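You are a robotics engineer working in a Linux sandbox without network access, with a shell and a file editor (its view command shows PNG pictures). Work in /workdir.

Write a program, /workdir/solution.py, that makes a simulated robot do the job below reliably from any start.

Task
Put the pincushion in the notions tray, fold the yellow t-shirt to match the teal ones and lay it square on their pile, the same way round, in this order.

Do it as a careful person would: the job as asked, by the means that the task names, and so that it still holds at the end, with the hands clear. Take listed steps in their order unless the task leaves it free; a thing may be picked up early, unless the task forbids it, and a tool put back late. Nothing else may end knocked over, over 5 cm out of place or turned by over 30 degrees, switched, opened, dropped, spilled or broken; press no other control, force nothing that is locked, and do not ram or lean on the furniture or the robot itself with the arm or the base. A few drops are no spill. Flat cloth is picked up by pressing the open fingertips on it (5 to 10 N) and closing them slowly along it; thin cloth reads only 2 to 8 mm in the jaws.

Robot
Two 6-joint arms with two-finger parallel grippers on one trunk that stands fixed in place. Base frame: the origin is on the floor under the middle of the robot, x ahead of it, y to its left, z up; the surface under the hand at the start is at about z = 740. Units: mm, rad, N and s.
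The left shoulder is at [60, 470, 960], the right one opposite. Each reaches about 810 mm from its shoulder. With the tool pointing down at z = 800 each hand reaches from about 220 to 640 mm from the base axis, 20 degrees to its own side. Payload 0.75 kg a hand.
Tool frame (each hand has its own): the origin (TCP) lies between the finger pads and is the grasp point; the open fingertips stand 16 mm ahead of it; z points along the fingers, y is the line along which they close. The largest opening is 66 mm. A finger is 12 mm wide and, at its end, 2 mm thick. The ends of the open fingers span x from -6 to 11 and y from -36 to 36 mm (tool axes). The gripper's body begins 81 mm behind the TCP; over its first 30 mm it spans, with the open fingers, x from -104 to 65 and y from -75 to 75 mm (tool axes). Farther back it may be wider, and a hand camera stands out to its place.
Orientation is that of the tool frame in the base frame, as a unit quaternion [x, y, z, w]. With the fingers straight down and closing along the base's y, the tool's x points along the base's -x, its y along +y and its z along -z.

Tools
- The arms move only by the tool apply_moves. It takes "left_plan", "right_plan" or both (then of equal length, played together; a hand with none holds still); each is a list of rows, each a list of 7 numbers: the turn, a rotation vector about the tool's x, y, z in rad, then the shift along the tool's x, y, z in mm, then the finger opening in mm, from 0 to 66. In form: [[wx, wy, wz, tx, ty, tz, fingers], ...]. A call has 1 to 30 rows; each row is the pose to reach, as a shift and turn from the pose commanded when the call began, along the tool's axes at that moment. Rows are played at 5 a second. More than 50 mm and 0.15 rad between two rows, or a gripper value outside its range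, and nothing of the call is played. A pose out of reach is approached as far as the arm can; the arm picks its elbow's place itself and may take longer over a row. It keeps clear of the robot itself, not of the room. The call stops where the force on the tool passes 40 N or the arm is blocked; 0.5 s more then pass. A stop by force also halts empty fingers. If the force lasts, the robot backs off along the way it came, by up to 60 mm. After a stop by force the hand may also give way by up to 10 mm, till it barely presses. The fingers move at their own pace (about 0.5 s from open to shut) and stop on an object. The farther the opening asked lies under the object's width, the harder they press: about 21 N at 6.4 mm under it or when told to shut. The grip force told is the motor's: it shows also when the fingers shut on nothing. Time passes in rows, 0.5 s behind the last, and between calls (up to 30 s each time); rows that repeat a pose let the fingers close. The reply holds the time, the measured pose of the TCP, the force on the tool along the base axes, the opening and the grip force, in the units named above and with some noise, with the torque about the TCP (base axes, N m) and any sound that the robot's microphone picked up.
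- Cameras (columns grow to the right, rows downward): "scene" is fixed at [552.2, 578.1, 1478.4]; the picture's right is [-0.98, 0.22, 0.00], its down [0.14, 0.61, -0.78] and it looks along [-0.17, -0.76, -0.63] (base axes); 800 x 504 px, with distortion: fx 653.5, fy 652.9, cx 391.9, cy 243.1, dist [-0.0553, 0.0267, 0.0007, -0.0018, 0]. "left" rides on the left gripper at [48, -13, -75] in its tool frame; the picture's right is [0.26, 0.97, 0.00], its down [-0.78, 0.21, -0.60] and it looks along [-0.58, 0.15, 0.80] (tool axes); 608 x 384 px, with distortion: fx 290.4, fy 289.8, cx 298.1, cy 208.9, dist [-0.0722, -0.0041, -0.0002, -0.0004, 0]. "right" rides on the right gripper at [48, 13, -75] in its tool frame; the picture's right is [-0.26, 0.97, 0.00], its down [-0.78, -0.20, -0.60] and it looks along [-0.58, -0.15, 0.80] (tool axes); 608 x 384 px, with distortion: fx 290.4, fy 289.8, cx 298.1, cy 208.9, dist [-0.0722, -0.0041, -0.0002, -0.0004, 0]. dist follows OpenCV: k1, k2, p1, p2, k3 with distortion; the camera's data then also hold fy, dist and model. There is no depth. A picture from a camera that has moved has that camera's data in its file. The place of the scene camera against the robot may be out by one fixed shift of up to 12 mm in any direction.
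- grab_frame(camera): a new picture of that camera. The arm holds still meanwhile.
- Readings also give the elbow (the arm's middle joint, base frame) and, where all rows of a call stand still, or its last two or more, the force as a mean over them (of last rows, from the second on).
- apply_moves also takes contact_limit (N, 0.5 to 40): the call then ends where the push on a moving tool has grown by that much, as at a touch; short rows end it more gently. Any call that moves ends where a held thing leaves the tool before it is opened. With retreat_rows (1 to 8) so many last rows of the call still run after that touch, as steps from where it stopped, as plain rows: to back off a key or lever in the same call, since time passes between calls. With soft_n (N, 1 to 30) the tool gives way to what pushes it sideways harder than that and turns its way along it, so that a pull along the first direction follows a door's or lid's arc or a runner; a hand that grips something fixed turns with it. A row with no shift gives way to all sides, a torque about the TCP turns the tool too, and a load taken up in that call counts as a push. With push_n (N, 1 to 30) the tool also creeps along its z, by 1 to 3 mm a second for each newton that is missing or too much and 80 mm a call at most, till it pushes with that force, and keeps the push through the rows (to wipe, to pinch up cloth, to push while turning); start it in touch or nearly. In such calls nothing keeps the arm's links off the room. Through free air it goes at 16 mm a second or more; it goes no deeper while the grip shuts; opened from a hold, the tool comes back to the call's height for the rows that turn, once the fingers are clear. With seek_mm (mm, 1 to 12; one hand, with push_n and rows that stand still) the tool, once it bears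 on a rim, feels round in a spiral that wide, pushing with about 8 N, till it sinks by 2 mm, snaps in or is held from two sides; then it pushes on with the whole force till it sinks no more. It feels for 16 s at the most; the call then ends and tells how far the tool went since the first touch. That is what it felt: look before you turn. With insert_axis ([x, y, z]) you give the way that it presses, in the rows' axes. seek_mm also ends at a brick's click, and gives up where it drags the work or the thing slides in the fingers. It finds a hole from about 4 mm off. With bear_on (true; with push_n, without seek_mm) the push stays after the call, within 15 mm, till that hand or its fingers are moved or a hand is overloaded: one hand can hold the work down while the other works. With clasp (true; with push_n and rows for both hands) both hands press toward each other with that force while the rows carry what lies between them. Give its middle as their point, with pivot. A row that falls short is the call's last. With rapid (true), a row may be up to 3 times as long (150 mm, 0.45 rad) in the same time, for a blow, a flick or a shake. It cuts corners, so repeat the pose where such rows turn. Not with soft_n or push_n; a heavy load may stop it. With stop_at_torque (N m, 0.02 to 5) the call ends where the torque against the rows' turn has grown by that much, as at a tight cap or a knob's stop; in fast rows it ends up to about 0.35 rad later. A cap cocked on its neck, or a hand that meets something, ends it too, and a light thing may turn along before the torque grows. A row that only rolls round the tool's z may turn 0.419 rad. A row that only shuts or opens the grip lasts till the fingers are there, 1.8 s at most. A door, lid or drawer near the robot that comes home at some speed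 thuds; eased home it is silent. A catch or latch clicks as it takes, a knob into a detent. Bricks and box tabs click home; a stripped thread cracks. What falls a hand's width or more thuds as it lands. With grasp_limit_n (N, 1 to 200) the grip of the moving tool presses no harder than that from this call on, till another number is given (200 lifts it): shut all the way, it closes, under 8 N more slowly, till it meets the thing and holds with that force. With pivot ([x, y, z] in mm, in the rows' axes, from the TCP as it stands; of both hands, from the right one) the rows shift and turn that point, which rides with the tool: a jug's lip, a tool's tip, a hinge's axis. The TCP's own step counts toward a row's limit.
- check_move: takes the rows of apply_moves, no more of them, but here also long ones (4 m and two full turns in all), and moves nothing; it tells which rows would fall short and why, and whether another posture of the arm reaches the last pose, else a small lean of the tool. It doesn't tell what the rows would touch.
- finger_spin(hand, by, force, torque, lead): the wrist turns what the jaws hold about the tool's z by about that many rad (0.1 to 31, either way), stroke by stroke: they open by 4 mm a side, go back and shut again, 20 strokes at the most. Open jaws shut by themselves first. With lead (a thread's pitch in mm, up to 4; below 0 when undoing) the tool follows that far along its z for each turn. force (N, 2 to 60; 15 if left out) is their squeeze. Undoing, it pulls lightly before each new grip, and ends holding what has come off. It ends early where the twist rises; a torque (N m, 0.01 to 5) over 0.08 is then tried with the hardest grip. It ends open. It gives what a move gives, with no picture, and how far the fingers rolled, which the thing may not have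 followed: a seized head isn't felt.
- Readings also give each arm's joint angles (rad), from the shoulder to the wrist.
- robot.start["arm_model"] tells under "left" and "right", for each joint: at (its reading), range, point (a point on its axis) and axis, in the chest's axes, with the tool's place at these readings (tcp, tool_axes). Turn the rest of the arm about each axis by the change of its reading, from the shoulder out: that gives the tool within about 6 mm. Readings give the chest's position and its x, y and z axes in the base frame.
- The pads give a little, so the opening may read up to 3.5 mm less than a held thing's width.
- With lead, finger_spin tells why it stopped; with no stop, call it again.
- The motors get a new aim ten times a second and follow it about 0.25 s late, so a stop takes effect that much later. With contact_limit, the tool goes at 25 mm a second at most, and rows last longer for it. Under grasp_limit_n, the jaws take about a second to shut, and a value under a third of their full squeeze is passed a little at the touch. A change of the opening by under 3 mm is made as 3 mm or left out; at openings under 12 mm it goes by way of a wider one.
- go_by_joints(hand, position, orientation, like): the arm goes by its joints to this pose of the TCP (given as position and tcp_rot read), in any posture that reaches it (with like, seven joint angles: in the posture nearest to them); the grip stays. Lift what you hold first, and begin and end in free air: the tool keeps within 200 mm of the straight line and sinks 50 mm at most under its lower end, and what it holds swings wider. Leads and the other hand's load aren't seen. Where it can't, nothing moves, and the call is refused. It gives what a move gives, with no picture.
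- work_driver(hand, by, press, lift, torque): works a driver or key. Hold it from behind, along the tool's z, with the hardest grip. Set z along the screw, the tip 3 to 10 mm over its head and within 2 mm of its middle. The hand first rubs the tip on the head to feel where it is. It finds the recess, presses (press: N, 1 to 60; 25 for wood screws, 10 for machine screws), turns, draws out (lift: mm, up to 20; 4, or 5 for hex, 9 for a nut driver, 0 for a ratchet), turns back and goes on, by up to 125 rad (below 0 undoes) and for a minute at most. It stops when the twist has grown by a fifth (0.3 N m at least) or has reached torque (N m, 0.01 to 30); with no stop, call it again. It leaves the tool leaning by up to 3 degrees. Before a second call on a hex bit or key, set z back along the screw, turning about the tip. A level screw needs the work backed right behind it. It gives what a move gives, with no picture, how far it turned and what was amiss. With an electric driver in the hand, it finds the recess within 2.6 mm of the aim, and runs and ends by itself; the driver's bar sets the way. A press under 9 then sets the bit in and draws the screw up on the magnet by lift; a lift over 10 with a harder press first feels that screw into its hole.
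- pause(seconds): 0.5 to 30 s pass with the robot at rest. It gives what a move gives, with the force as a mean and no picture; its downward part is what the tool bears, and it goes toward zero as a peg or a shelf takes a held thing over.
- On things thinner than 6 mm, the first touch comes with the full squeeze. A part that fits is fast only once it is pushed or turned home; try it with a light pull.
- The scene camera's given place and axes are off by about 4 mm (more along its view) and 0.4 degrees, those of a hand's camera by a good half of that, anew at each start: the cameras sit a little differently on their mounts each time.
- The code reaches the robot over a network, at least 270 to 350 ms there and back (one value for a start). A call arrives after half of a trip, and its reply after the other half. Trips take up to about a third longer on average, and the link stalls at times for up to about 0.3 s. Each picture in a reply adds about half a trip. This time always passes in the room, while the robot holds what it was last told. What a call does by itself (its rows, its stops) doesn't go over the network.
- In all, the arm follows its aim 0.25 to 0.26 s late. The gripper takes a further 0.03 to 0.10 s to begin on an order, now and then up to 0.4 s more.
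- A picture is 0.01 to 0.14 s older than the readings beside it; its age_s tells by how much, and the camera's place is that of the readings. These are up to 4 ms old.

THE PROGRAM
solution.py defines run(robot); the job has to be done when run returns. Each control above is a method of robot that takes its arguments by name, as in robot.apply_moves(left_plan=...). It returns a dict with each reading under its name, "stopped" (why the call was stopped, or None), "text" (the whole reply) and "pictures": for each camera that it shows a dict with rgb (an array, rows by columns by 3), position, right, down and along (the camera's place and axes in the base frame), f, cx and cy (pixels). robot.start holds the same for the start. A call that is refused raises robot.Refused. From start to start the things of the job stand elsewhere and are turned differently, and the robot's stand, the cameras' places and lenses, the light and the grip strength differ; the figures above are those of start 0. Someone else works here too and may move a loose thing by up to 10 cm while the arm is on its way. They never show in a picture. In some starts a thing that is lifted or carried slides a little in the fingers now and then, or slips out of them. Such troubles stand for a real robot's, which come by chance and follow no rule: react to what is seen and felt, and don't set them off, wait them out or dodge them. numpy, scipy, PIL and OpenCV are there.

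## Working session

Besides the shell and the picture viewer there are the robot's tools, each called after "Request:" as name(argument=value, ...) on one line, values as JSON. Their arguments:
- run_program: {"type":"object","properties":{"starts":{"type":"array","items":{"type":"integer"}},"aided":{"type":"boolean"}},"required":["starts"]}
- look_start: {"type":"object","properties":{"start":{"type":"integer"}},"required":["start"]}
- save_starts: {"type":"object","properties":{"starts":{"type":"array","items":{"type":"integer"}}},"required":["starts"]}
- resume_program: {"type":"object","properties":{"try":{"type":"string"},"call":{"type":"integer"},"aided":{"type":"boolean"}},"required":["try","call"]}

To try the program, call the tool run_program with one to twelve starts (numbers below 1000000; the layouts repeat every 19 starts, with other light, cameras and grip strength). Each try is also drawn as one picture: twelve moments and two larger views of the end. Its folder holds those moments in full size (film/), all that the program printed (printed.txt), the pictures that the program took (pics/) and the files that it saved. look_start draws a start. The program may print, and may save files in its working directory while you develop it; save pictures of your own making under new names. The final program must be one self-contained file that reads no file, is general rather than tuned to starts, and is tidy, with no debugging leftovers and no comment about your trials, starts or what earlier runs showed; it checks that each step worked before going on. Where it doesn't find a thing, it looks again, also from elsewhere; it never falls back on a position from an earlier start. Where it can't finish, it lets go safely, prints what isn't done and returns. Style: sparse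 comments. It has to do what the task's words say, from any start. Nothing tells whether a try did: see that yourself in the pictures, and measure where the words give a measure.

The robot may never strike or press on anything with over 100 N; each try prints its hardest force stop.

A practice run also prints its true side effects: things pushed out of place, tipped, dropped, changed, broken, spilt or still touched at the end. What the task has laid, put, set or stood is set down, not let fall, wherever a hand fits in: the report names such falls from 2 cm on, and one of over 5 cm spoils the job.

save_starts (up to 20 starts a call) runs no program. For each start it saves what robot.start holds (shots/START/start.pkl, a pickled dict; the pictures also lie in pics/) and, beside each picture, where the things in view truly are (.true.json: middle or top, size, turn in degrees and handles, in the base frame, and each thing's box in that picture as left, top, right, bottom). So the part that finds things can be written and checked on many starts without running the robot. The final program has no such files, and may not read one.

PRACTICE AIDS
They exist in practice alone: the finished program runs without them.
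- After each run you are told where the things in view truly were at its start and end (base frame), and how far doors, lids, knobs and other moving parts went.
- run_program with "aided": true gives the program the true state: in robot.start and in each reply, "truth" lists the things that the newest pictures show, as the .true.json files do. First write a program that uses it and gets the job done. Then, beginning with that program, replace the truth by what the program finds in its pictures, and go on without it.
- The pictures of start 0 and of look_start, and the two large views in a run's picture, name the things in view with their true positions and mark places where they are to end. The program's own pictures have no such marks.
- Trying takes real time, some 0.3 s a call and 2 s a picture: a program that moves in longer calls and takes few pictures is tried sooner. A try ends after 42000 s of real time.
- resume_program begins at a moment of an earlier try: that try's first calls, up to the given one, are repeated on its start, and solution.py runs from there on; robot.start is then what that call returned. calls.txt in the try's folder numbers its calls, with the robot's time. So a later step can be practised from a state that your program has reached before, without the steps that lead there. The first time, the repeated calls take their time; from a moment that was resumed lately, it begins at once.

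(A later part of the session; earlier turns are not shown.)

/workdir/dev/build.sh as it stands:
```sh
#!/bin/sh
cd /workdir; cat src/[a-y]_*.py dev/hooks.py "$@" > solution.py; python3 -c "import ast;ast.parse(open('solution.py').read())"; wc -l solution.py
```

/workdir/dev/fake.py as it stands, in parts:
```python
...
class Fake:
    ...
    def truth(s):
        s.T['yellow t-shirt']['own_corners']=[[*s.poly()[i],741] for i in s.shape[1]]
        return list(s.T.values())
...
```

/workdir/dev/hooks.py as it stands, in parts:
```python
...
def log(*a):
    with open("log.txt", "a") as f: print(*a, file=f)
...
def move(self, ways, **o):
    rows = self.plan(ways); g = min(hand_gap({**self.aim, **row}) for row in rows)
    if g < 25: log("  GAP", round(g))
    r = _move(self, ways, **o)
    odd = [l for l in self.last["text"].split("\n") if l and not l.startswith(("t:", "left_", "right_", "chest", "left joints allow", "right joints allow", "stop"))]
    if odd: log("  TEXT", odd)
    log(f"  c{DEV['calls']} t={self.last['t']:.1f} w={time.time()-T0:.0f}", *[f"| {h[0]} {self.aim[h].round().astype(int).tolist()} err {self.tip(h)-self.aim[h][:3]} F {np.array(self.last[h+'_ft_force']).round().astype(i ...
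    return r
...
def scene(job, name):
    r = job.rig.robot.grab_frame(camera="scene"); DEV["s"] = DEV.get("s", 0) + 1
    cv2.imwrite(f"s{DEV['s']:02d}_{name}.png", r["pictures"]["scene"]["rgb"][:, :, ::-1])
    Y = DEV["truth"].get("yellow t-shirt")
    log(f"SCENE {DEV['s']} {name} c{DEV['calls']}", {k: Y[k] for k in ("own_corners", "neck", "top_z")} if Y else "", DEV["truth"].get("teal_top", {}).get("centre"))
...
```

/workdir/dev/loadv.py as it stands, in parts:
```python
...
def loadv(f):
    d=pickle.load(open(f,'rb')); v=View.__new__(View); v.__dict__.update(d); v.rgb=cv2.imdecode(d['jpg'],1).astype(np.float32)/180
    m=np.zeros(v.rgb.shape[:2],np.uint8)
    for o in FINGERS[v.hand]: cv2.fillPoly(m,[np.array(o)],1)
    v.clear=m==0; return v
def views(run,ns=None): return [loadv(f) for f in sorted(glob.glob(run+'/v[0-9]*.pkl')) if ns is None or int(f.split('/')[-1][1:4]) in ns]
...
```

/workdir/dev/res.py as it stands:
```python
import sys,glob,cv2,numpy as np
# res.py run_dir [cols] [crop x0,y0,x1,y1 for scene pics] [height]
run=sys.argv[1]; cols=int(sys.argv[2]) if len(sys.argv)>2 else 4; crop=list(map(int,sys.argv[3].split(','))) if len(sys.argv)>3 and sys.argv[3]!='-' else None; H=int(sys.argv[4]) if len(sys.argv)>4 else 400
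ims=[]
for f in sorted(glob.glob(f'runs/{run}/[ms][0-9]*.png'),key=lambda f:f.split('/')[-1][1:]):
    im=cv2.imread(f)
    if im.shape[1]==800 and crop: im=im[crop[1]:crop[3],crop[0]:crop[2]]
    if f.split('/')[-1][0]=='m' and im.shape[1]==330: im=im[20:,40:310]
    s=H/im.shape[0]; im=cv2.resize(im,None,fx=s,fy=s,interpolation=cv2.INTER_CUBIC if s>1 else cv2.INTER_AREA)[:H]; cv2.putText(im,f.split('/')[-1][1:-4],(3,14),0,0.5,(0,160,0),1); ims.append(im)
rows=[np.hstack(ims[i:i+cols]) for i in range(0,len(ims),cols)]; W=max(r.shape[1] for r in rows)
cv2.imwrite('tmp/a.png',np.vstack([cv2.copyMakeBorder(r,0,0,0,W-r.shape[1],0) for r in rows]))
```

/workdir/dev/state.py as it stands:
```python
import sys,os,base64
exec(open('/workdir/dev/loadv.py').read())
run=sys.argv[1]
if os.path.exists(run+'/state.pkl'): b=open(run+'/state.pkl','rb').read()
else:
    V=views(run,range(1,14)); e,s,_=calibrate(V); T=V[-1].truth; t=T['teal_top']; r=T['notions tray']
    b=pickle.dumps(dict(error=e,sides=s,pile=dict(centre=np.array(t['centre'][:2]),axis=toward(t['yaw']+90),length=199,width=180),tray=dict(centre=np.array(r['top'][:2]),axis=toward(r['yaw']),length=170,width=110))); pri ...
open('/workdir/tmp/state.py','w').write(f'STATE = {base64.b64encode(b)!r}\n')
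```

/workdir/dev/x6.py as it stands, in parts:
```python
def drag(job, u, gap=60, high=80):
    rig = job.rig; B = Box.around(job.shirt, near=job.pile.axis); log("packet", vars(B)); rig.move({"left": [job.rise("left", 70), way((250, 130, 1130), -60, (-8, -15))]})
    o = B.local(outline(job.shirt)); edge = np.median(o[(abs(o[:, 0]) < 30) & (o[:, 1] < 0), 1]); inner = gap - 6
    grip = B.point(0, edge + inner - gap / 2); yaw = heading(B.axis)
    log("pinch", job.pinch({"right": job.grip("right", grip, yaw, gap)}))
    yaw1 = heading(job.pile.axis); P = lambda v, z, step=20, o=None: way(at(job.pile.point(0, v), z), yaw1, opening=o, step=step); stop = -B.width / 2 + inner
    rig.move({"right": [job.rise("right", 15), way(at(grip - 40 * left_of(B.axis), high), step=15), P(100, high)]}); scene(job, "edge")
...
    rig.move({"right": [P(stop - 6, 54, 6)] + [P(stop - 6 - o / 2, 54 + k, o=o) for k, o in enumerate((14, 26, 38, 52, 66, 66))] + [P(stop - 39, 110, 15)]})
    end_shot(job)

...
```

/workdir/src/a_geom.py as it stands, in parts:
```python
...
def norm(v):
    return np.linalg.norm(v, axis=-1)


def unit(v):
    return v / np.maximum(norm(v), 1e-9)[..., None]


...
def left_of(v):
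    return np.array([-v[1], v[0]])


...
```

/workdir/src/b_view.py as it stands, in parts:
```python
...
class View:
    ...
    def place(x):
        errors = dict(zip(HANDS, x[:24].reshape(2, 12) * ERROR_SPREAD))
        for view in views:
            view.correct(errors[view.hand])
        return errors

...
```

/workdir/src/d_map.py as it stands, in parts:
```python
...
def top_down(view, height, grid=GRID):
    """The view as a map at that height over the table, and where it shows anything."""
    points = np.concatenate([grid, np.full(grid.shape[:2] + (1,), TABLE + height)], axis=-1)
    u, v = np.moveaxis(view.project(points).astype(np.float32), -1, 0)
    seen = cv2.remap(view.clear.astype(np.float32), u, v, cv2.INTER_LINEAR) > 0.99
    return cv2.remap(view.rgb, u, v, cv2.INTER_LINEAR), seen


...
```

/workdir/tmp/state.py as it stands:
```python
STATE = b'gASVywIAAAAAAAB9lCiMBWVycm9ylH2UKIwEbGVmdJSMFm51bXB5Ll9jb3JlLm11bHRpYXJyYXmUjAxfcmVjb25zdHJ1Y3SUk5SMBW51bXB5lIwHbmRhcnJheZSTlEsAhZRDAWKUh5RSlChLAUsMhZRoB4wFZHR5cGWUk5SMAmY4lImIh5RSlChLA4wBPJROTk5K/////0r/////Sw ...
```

Request:
resume_program(try="009_start14", call=127, aided=true)

```text
start 14: the program ran to its end; ended at 320 s after 27 calls; force stops 0; side effects: none; picture: runs/016_start14/film.png
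truly, at the start (base frame, mm): pincushion middle [427.0, 165.0, 756.0], turned -106.0 degrees; notions tray top [609.0, -320.0, 745.0], turned -62.0 degrees; yellow t-shirt middle [494.0, -9.0, 770.0], its own corners (two of the hem, then the upper outer ends) [[439.0, -27.0, 741.0], [449.0, 36.0, 741.0], [471.0, 86.0, 741.0], [539.0, -24.0, 741.0]], the middle of its top edge [479.0, 42.0, 772.0], 22% lying open; folded teal t-shirt middle [375.0, -326.0, 770.0], turned -102.0 degrees; folded teal t-shirt middle [366.0, -332.0, 750.0], turned -104.0 degrees
truly, at the end (base frame, mm): pincushion middle [589.0, -311.0, 761.0], turned 177.0 degrees; notions tray top [609.0, -320.0, 745.0], turned -62.0 degrees; yellow t-shirt middle [371.0, -333.0, 794.0], its own corners (two of the hem, then the upper outer ends) [[338.0, -236.0, 758.0], [321.0, -333.0, 782.0], [329.0, -305.0, 795.0], [332.0, -338.0, 793.0]], the middle of its top edge [276.0, -330.0, 782.0], 29% lying open; folded teal t-shirt middle [366.0, -352.0, 770.0], turned -105.0 degrees; folded teal t-shirt middle [366.0, -332.0, 750.0], turned -104.0 degrees; notions tray middle [609.0, -320.0, 751.0], turned -62.0 degrees; binding reel middle [645.0, -357.0, 753.0], turned -77.0 degrees
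wall 431 t 318.4
```

```bash
cd /workdir && python3 dev/res.py 016_start14 5 150,20,520,400 340 && cut -c1-220 runs/016_start14/log.txt | grep -v "^  c" | head -40
```

```text
half 189.16543275430467 {'left': np.float64(46.386690960838465), 'right': np.float64(-63.613309039161535)} -84.89905624562844 67.67243816730537
pinch True
SCENE 1 apex c9 {'own_corners': [[431.0, 59.0, 742.0], [435.0, -26.0, 742.0], [325.0, 33.0, 748.0], [366.0, -10.0, 751.0]], 'neck': [257.0, -19.0, 742.0], 'top_z': 871.0} [375.0, -326.0, 770.0]
SCENE 2 flip c11 {'own_corners': [[455.0, 57.0, 742.0], [471.0, -18.0, 742.0], [393.0, 20.0, 749.0], [417.0, -17.0, 748.0]], 'neck': [337.0, -16.0, 742.0], 'top_z': 870.0} [375.0, -326.0, 770.0]
SHOT 3 half c16 v4 {'own_corners': [[492.0, 59.0, 741.0], [510.0, -18.0, 742.0], [451.0, 20.0, 753.0], [464.0, -17.0, 753.0]], 'neck': [403.0, -13.0, 742.0], 'lies_open': 0.29, 'top_z': 778.0, 'corners': [[574.0, -85.0, 
packet {'centre': array([495.7,   4.6]), 'axis': array([1., 0.]), 'length': 206.2052459716797, 'width': 214.95335388183594}
pinch True
SHOT 4 end c26 v6 {'own_corners': [[338.0, -236.0, 758.0], [321.0, -333.0, 782.0], [329.0, -305.0, 795.0], [332.0, -338.0, 793.0]], 'neck': [276.0, -330.0, 782.0], 'lies_open': 0.29, 'top_z': 820.0, 'corners': [[464.0, -
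SCENE 5 end c27 {'own_corners': [[338.0, -236.0, 758.0], [321.0, -333.0, 782.0], [329.0, -305.0, 795.0], [332.0, -338.0, 793.0]], 'neck': [276.0, -330.0, 782.0], 'top_z': 820.0} [366.0, -352.0, 770.0]
```

View /workdir/tmp/a.png

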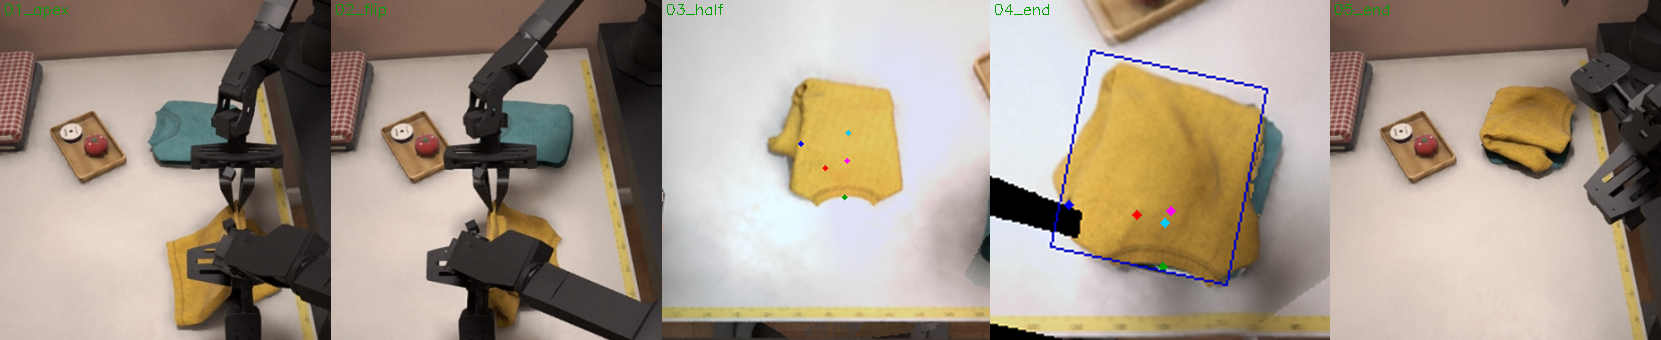

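```bash
cd /workdir && python3 - <<'E'
s=open('dev/x6.py').read()
s=s.replace("""step=15), P(100, high)]})
    rig.move({"right": [P(stop, high)]})
""","""step=15), P(100, high)]}); scene(job, "edge")
    for v in (50, 10, stop): rig.move({"right": [P(v, high)]}); scene(job, "on")
    rig.move({"right": [P(stop - 6, 54, 6)]}); scene(job, "low")
""")
open('dev/x6.py','w').write(s)
E
echo 'def experiment(job, L):
    restore(job); job.see_shirt(); drag(job, None)' > tmp/e.py; dev/build.sh tmp/state.py dev/x4.py dev/x6.py tmp/e.py; sed -n 140,148p runs/016_start14/calls.txt
python3 - <<'E'
import cv2,glob,numpy as np
rows=[]
for r in (14,1,8,0,6,36,13):
    fs=[f for f in sorted(glob.glob(f'/workdir/runs/006_start{r}/m*.png')) if any(k in f for k in ('heap','line','hem','flat'))][:7]
    ims=[cv2.resize(cv2.imread(f),(242,220),interpolation=cv2.INTER_AREA) for f in fs]
    for im,f in zip(ims,fs): cv2.putText(im,f"{r} "+f.split('/')[-1][1:-4],(3,12),0,.4,(0,140,0))
    if not ims: continue
    while len(ims)<7: ims.append(ims[0]*0)
    rows.append(np.hstack(ims))
cv2.imwrite('/workdir/tmp/b.png',np.vstack(rows))
E
```

```text
983 solution.py
140 286.9 s apply_moves
141 290.8 s apply_moves
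142 291.2 s grab_frame
143 291.8 s grab_frame
144 295.1 s apply_moves
145 298.7 s apply_moves
146 302.4 s apply_moves
147 306.4 s apply_moves
148 308.9 s apply_moves
```

Request:
resume_program(try="016_start14", call=143, aided=true)

```text
start 14: the program ran to its end; ended at 331 s after 24 calls; force stops 0; side effects: none; picture: runs/017_start14/film.png
truly, at the start (base frame, mm): pincushion middle [427.0, 165.0, 756.0], turned -106.0 degrees; notions tray top [609.0, -320.0, 745.0], turned -62.0 degrees; yellow t-shirt middle [494.0, -9.0, 770.0], its own corners (two of the hem, then the upper outer ends) [[439.0, -27.0, 741.0], [449.0, 36.0, 741.0], [471.0, 86.0, 741.0], [539.0, -24.0, 741.0]], the middle of its top edge [479.0, 42.0, 772.0], 22% lying open; folded teal t-shirt middle [375.0, -326.0, 770.0], turned -102.0 degrees; folded teal t-shirt middle [366.0, -332.0, 750.0], turned -104.0 degrees
truly, at the end (base frame, mm): pincushion middle [589.0, -311.0, 761.0], turned 177.0 degrees; notions tray top [609.0, -320.0, 745.0], turned -62.0 degrees; yellow t-shirt middle [374.0, -333.0, 795.0], its own corners (two of the hem, then the upper outer ends) [[337.0, -229.0, 772.0], [337.0, -332.0, 790.0], [332.0, -308.0, 796.0], [335.0, -339.0, 796.0]], the middle of its top edge [282.0, -330.0, 782.0], 29% lying open; folded teal t-shirt middle [375.0, -326.0, 770.0], turned -102.0 degrees; folded teal t-shirt middle [366.0, -332.0, 750.0], turned -104.0 degrees; notions tray middle [609.0, -320.0, 751.0], turned -62.0 degrees; binding reel middle [645.0, -357.0, 753.0], turned -77.0 degrees
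wall 560 t 329.4
```

```bash
cd /workdir && python3 dev/res.py 017_start14 7 200,40,480,300 270 && cut -c1-250 runs/017_start14/log.txt | sed -e "s/{'own.*} //" | head -40
```

```text
  c1 t=293.4 w=251 | l [329, 178, 1137, -3, -18, -11, 66] err [-2.1 -0.  10.5] F [-4  2 -5] op 64.4 | r [345, -142, 1150, -19, -19, 21, 66] err [-3.5  0.2 12.4] F [-9 -5 -7] op 64.0 
packet {'centre': array([496.,   3.]), 'axis': array([ 1., -0.]), 'length': 204.0, 'width': 214.0}
  c6 t=299.8 w=257 | l [250, 130, 1130, -60, -8, -15, 66] err [ 0.4  0.6 -0.6] F [ 5 -6  4] op 64.4 
  c7 t=303.2 w=262 | r [496, -72, 762, 0, 1, 0, 60] err [0.3 0.4 1.5] F [-11 -10   2] op 61.2 
  c8 t=307.0 w=319 | r [493, -75, 732, 0, 1, 0, 0] err [ 3.  14.1 18.3] F [-1  2 12] op 7.6 
pinch True
  c9 t=310.8 w=373 | r [396, -228, 820, -12, 0, 0, 0] err [ 0.   1.4 -1.5] F [ 6  4 -2] op 7.2 
SCENE 1 edge c10 [375.0, -326.0, 770.0]
  c11 t=313.0 w=398 | r [385, -277, 820, -12, 0, 0, 0] err [ 0.8  2.1 -0.7] F [ 6  5 -2] op 7.2 
SCENE 2 on c12 [375.0, -326.0, 770.0]
  c13 t=315.0 w=430 | r [377, -316, 820, -12, 0, 0, 0] err [0.6 1.3 0.1] F [ 6  3 -2] op 7.2 
SCENE 3 on c14 [375.0, -326.0, 770.0]
  c15 t=317.4 w=463 | r [364, -378, 820, -12, 0, 0, 0] err [-0.3  1.7 -0.1] F [ 6  4 -3] op 7.2 
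SCENE 4 on c16 [375.0, -326.0, 770.0]
  c17 t=320.0 w=500 | r [363, -384, 794, -12, 0, 0, 0] err [-0.1  1.1  0.2] F [0 2 4] op 7.2 
SCENE 5 low c18 [375.0, -326.0, 770.0]
  c19 t=323.8 w=554 | r [356, -416, 850, -12, 0, 0, 66] err [0.4 0.2 0.7] F [-1  0 -5] op 66.0 
  c20 t=326.0 w=556 | r [285, -326, 1040, 0, -12, 0, 66] err [-0.5 -2.3 -2.6] F [-3 -2 -3] op 66.0 
  c22 t=329.4 w=558 | r [317, -395, 1040, 50, -8, -9, 66] err [-0.9 -0.4  0.5] F [-2  1  0] op 66.0 
SHOT 6 end c23 v4 {'own_corners': [[337.0, -229.0, 772.0], [337.0, -332.0, 790.0], [332.0, -308.0, 796.0], [335.0, -339.0, 796.0]], 'neck': [282.0, -330.0, 782.0], 'lies_open': 0.29, 'top_z': 818.0, 'corners': [[465.0, -275.0, 789.0], [323.0, -220.0,
SCENE 7 end c24 [375.0, -326.0, 770.0]
```

View /workdir/tmp/a.png

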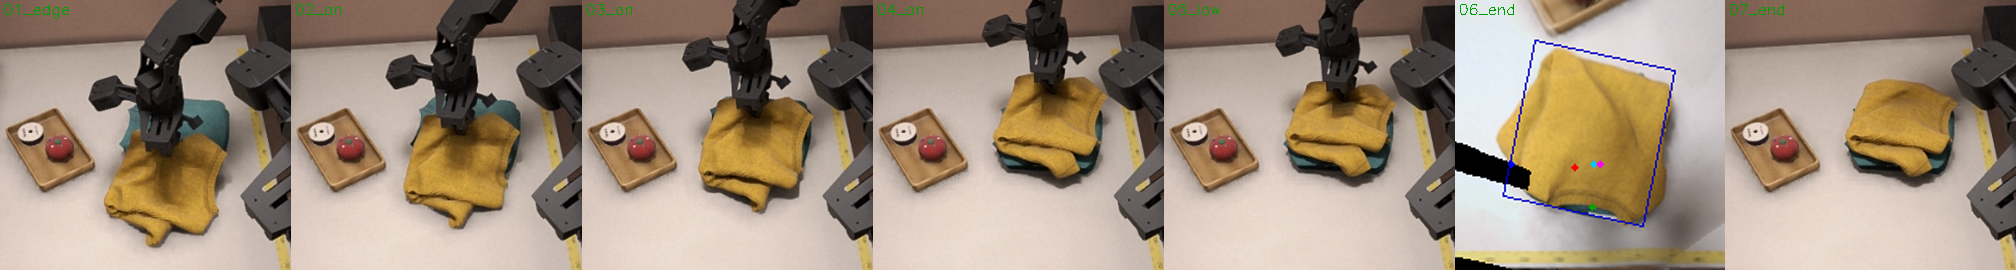

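View /workdir/tmp/b.png

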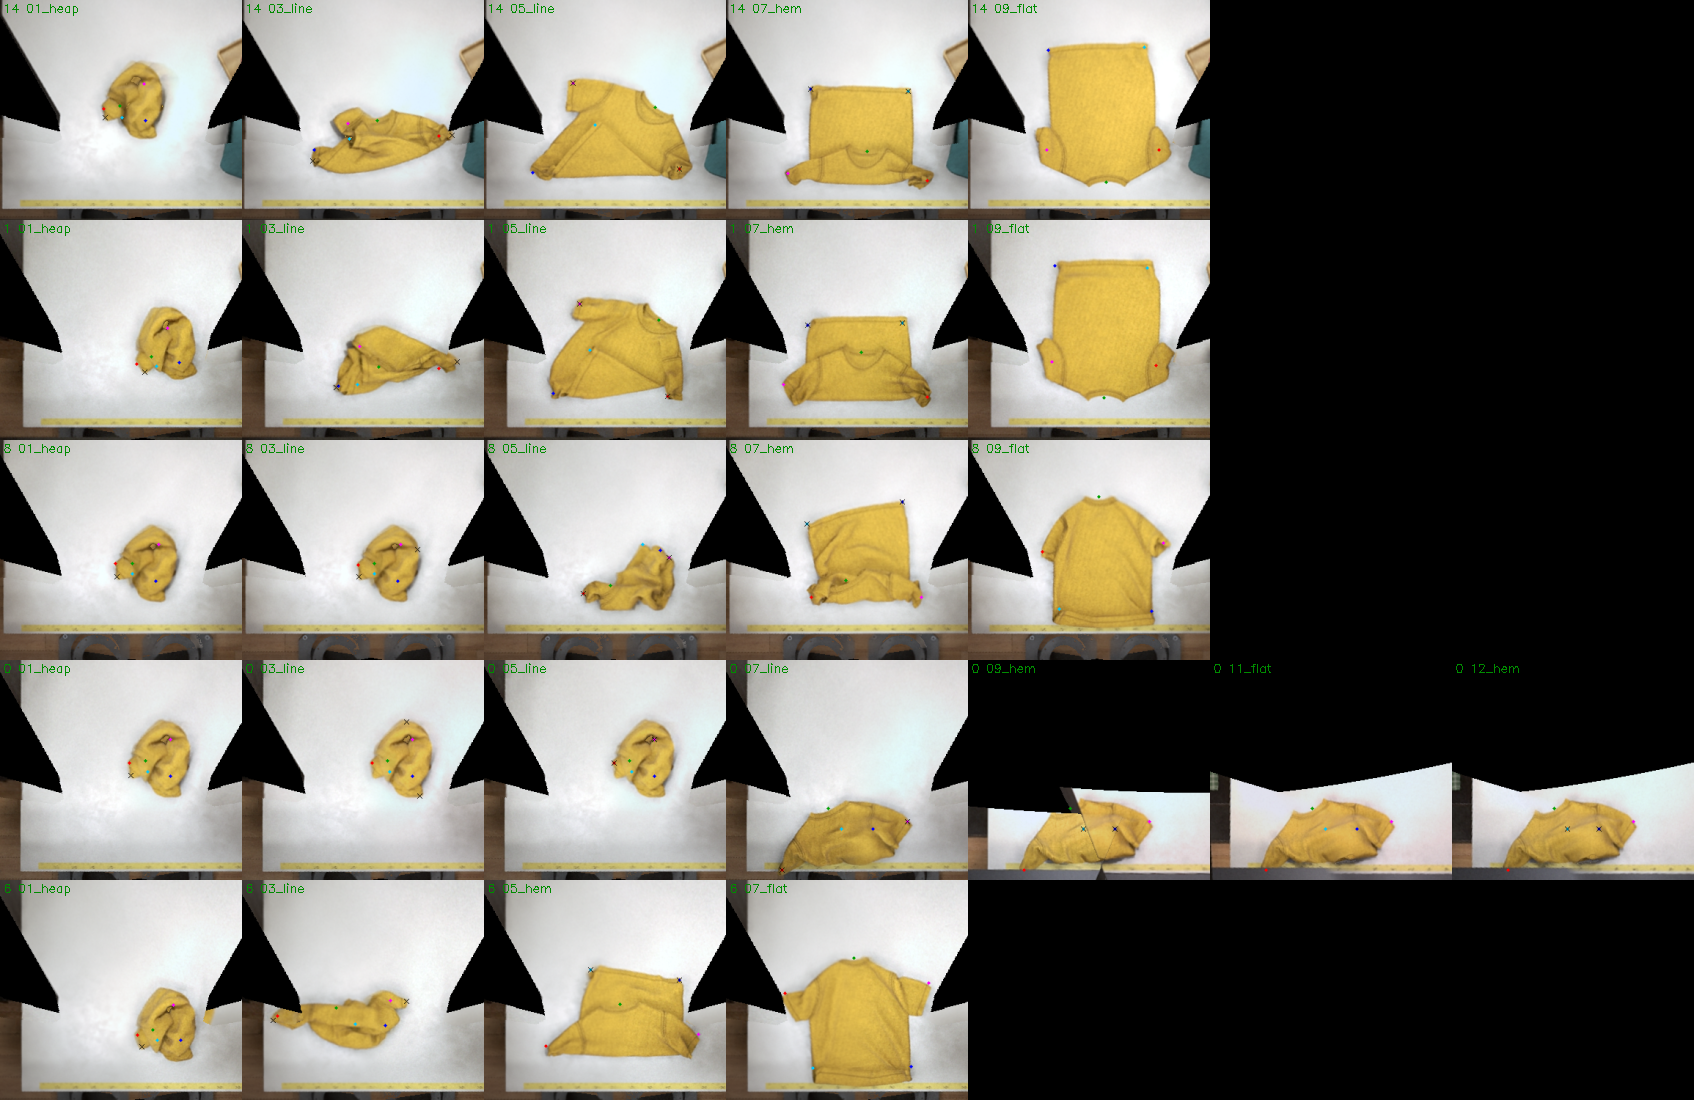

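```bash
cd /workdir && cat dev/loadv.py; grep -h SHOT runs/006_start{6,8,14,1}/log.txt | cut -c1-40 | tr '\n' ';'; cat > tmp/t.py <<'E'
exec(open('dev/loadv.py').read())
import re
def shots(run):
    for l in open(f'runs/{run}/log.txt'):
        m=re.match(r'SHOT (\d+) (\S+) c(\d+) v(\d+)',l)
        if m: yield m[2],int(m[4])
ims=[]
for run in ('006_start6','006_start8','006_start14','006_start1'):
    n=[v for k,v in shots(run) if k=='flat'][-1]; V=views('runs/'+run,[n-1,n])
    T=V[-1].truth['yellow t-shirt']; C=np.array(T['own_corners'])[:,:2]; neck=np.array(T['neck'][:2]); hem=C[:2].mean(0); u=unit(neck-hem)
    g=neck+np.arange(50,-420,-1)[:,None,None]*u+np.arange(250,-250,-1)[None,:,None]*left_of(u)
    acc=0;W=0
    for v in V:
        rgb,seen=top_down(v,3,g); w=seen/(60+norm(g-v.place[:2]))**6*1e14; acc=acc+rgb*w[...,None]; W=W+w
    im=np.clip(acc/np.maximum(W,1e-9)[...,None]*235,0,255).astype(np.uint8)[:,:,::-1].copy()
    im[::50,::5]=0; im[::5,::50]=0; ims.append(im)
cv2.imwrite('tmp/a.png',np.hstack(ims))
E
python3 tmp/t.py
```

```text
import pickle,glob,sys
exec(''.join(open(f).read() for f in sorted(glob.glob('/workdir/src/[a-y]_*.py'))))
_h=open('/workdir/dev/hooks.py').read(); exec(_h[_h.index('def mosaic'):_h.index('def shot')]); exec(_h[_h.index('def show'):_h.index('class Spy')])
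np.set_printoptions(suppress=True,linewidth=200,precision=1)
def loadv(f):
    d=pickle.load(open(f,'rb')); v=View.__new__(View); v.__dict__.update(d); v.rgb=cv2.imdecode(d['jpg'],1).astype(np.float32)/180
    m=np.zeros(v.rgb.shape[:2],np.uint8)
    for o in FINGERS[v.hand]: cv2.fillPoly(m,[np.array(o)],1)
    v.clear=m==0; return v
def views(run,ns=None): return [loadv(f) for f in sorted(glob.glob(run+'/v[0-9]*.pkl')) if ns is None or int(f.split('/')[-1][1:4]) in ns]
def vimg(v): return np.clip(v.rgb*220,0,255).astype(np.uint8)[:,:,::-1].copy()
def tile(ims,cols,f):
    H=max(i.shape[0] for i in ims); W=max(i.shape[1] for i in ims); ims=[cv2.copyMakeBorder(i,0,H-i.shape[0],0,W-i.shape[1],0) for i in ims]
    while len(ims)%cols: ims.append(ims[0]*0)
    cv2.imwrite(f,np.vstack([np.hstack(ims[i:i+cols]) for i in range(0,len(ims),cols)]))
SHOT 1 heap c65 v27 {'own_corners': [[33;SHOT 3 line c74 v29 {'own_corners': [[37;SHOT 5 hem c86 v33 {'own_corners': [[497;SHOT 7 flat c95 v35 {'own_corners': [[26;SHOT 8 side_left c107 v37 {'own_corners';SHOT 9 side_right c119 v39 {'own_corners;SHOT 11 packet c127 v41 {'own_corners': ;SHOT 15 end c142 v43 {'own_corners': [[2;SHOT 1 heap c54 v24 {'own_corners': [[38;SHOT 3 line c63 v26 {'own_corners': [[38;SHOT 5 line c72 v28 {'own_corners': [[46;SHOT 7 hem c84 v32 {'own_corners': [[600;SHOT 9 flat c93 v34 {'own_corners': [[30;SHOT 10 side_left c105 v36 {'own_corners;SHOT 11 side_right c117 v38 {'own_corner;SHOT 13 packet c125 v40 {'own_corners': ;SHOT 17 end c140 v42 {'own_corners': [[2;SHOT 1 heap c65 v27 {'own_corners': [[43;SHOT 3 line c74 v29 {'own_corners': [[36;SHOT 5 line c83 v31 {'own_corners': [[29;SHOT 7 hem c95 v35 {'own_corners': [[526;SHOT 9 flat c104 v37 {'own_corners': [[6;SHOT 10 side_left c116 v39 {'own_corners;SHOT 11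 side_right c128 v41 {'own_corner;SHOT 13 packet c136 v43 {'own_corners': ;SHOT 17 end c150 v45 {'own_corners': [[3;SHOT 1 heap c54 v24 {'own_corners': [[38;SHOT 3 line c63 v26 {'own_corners': [[31;SHOT 5 line c72 v28 {'own_corners': [[29;SHOT 7 hem c84 v32 {'own_corners': [[482;SHOT 9 flat c93 v34 {'own_corners': [[64;SHOT 10 side_left c105 v36 {'own_corners;SHOT 11 side_right c117 v38 {'own_corner;SHOT 13 packet c125 v40 {'own_corners': ;SHOT 17 end c137 v42 {'own_corners': [[6;
```

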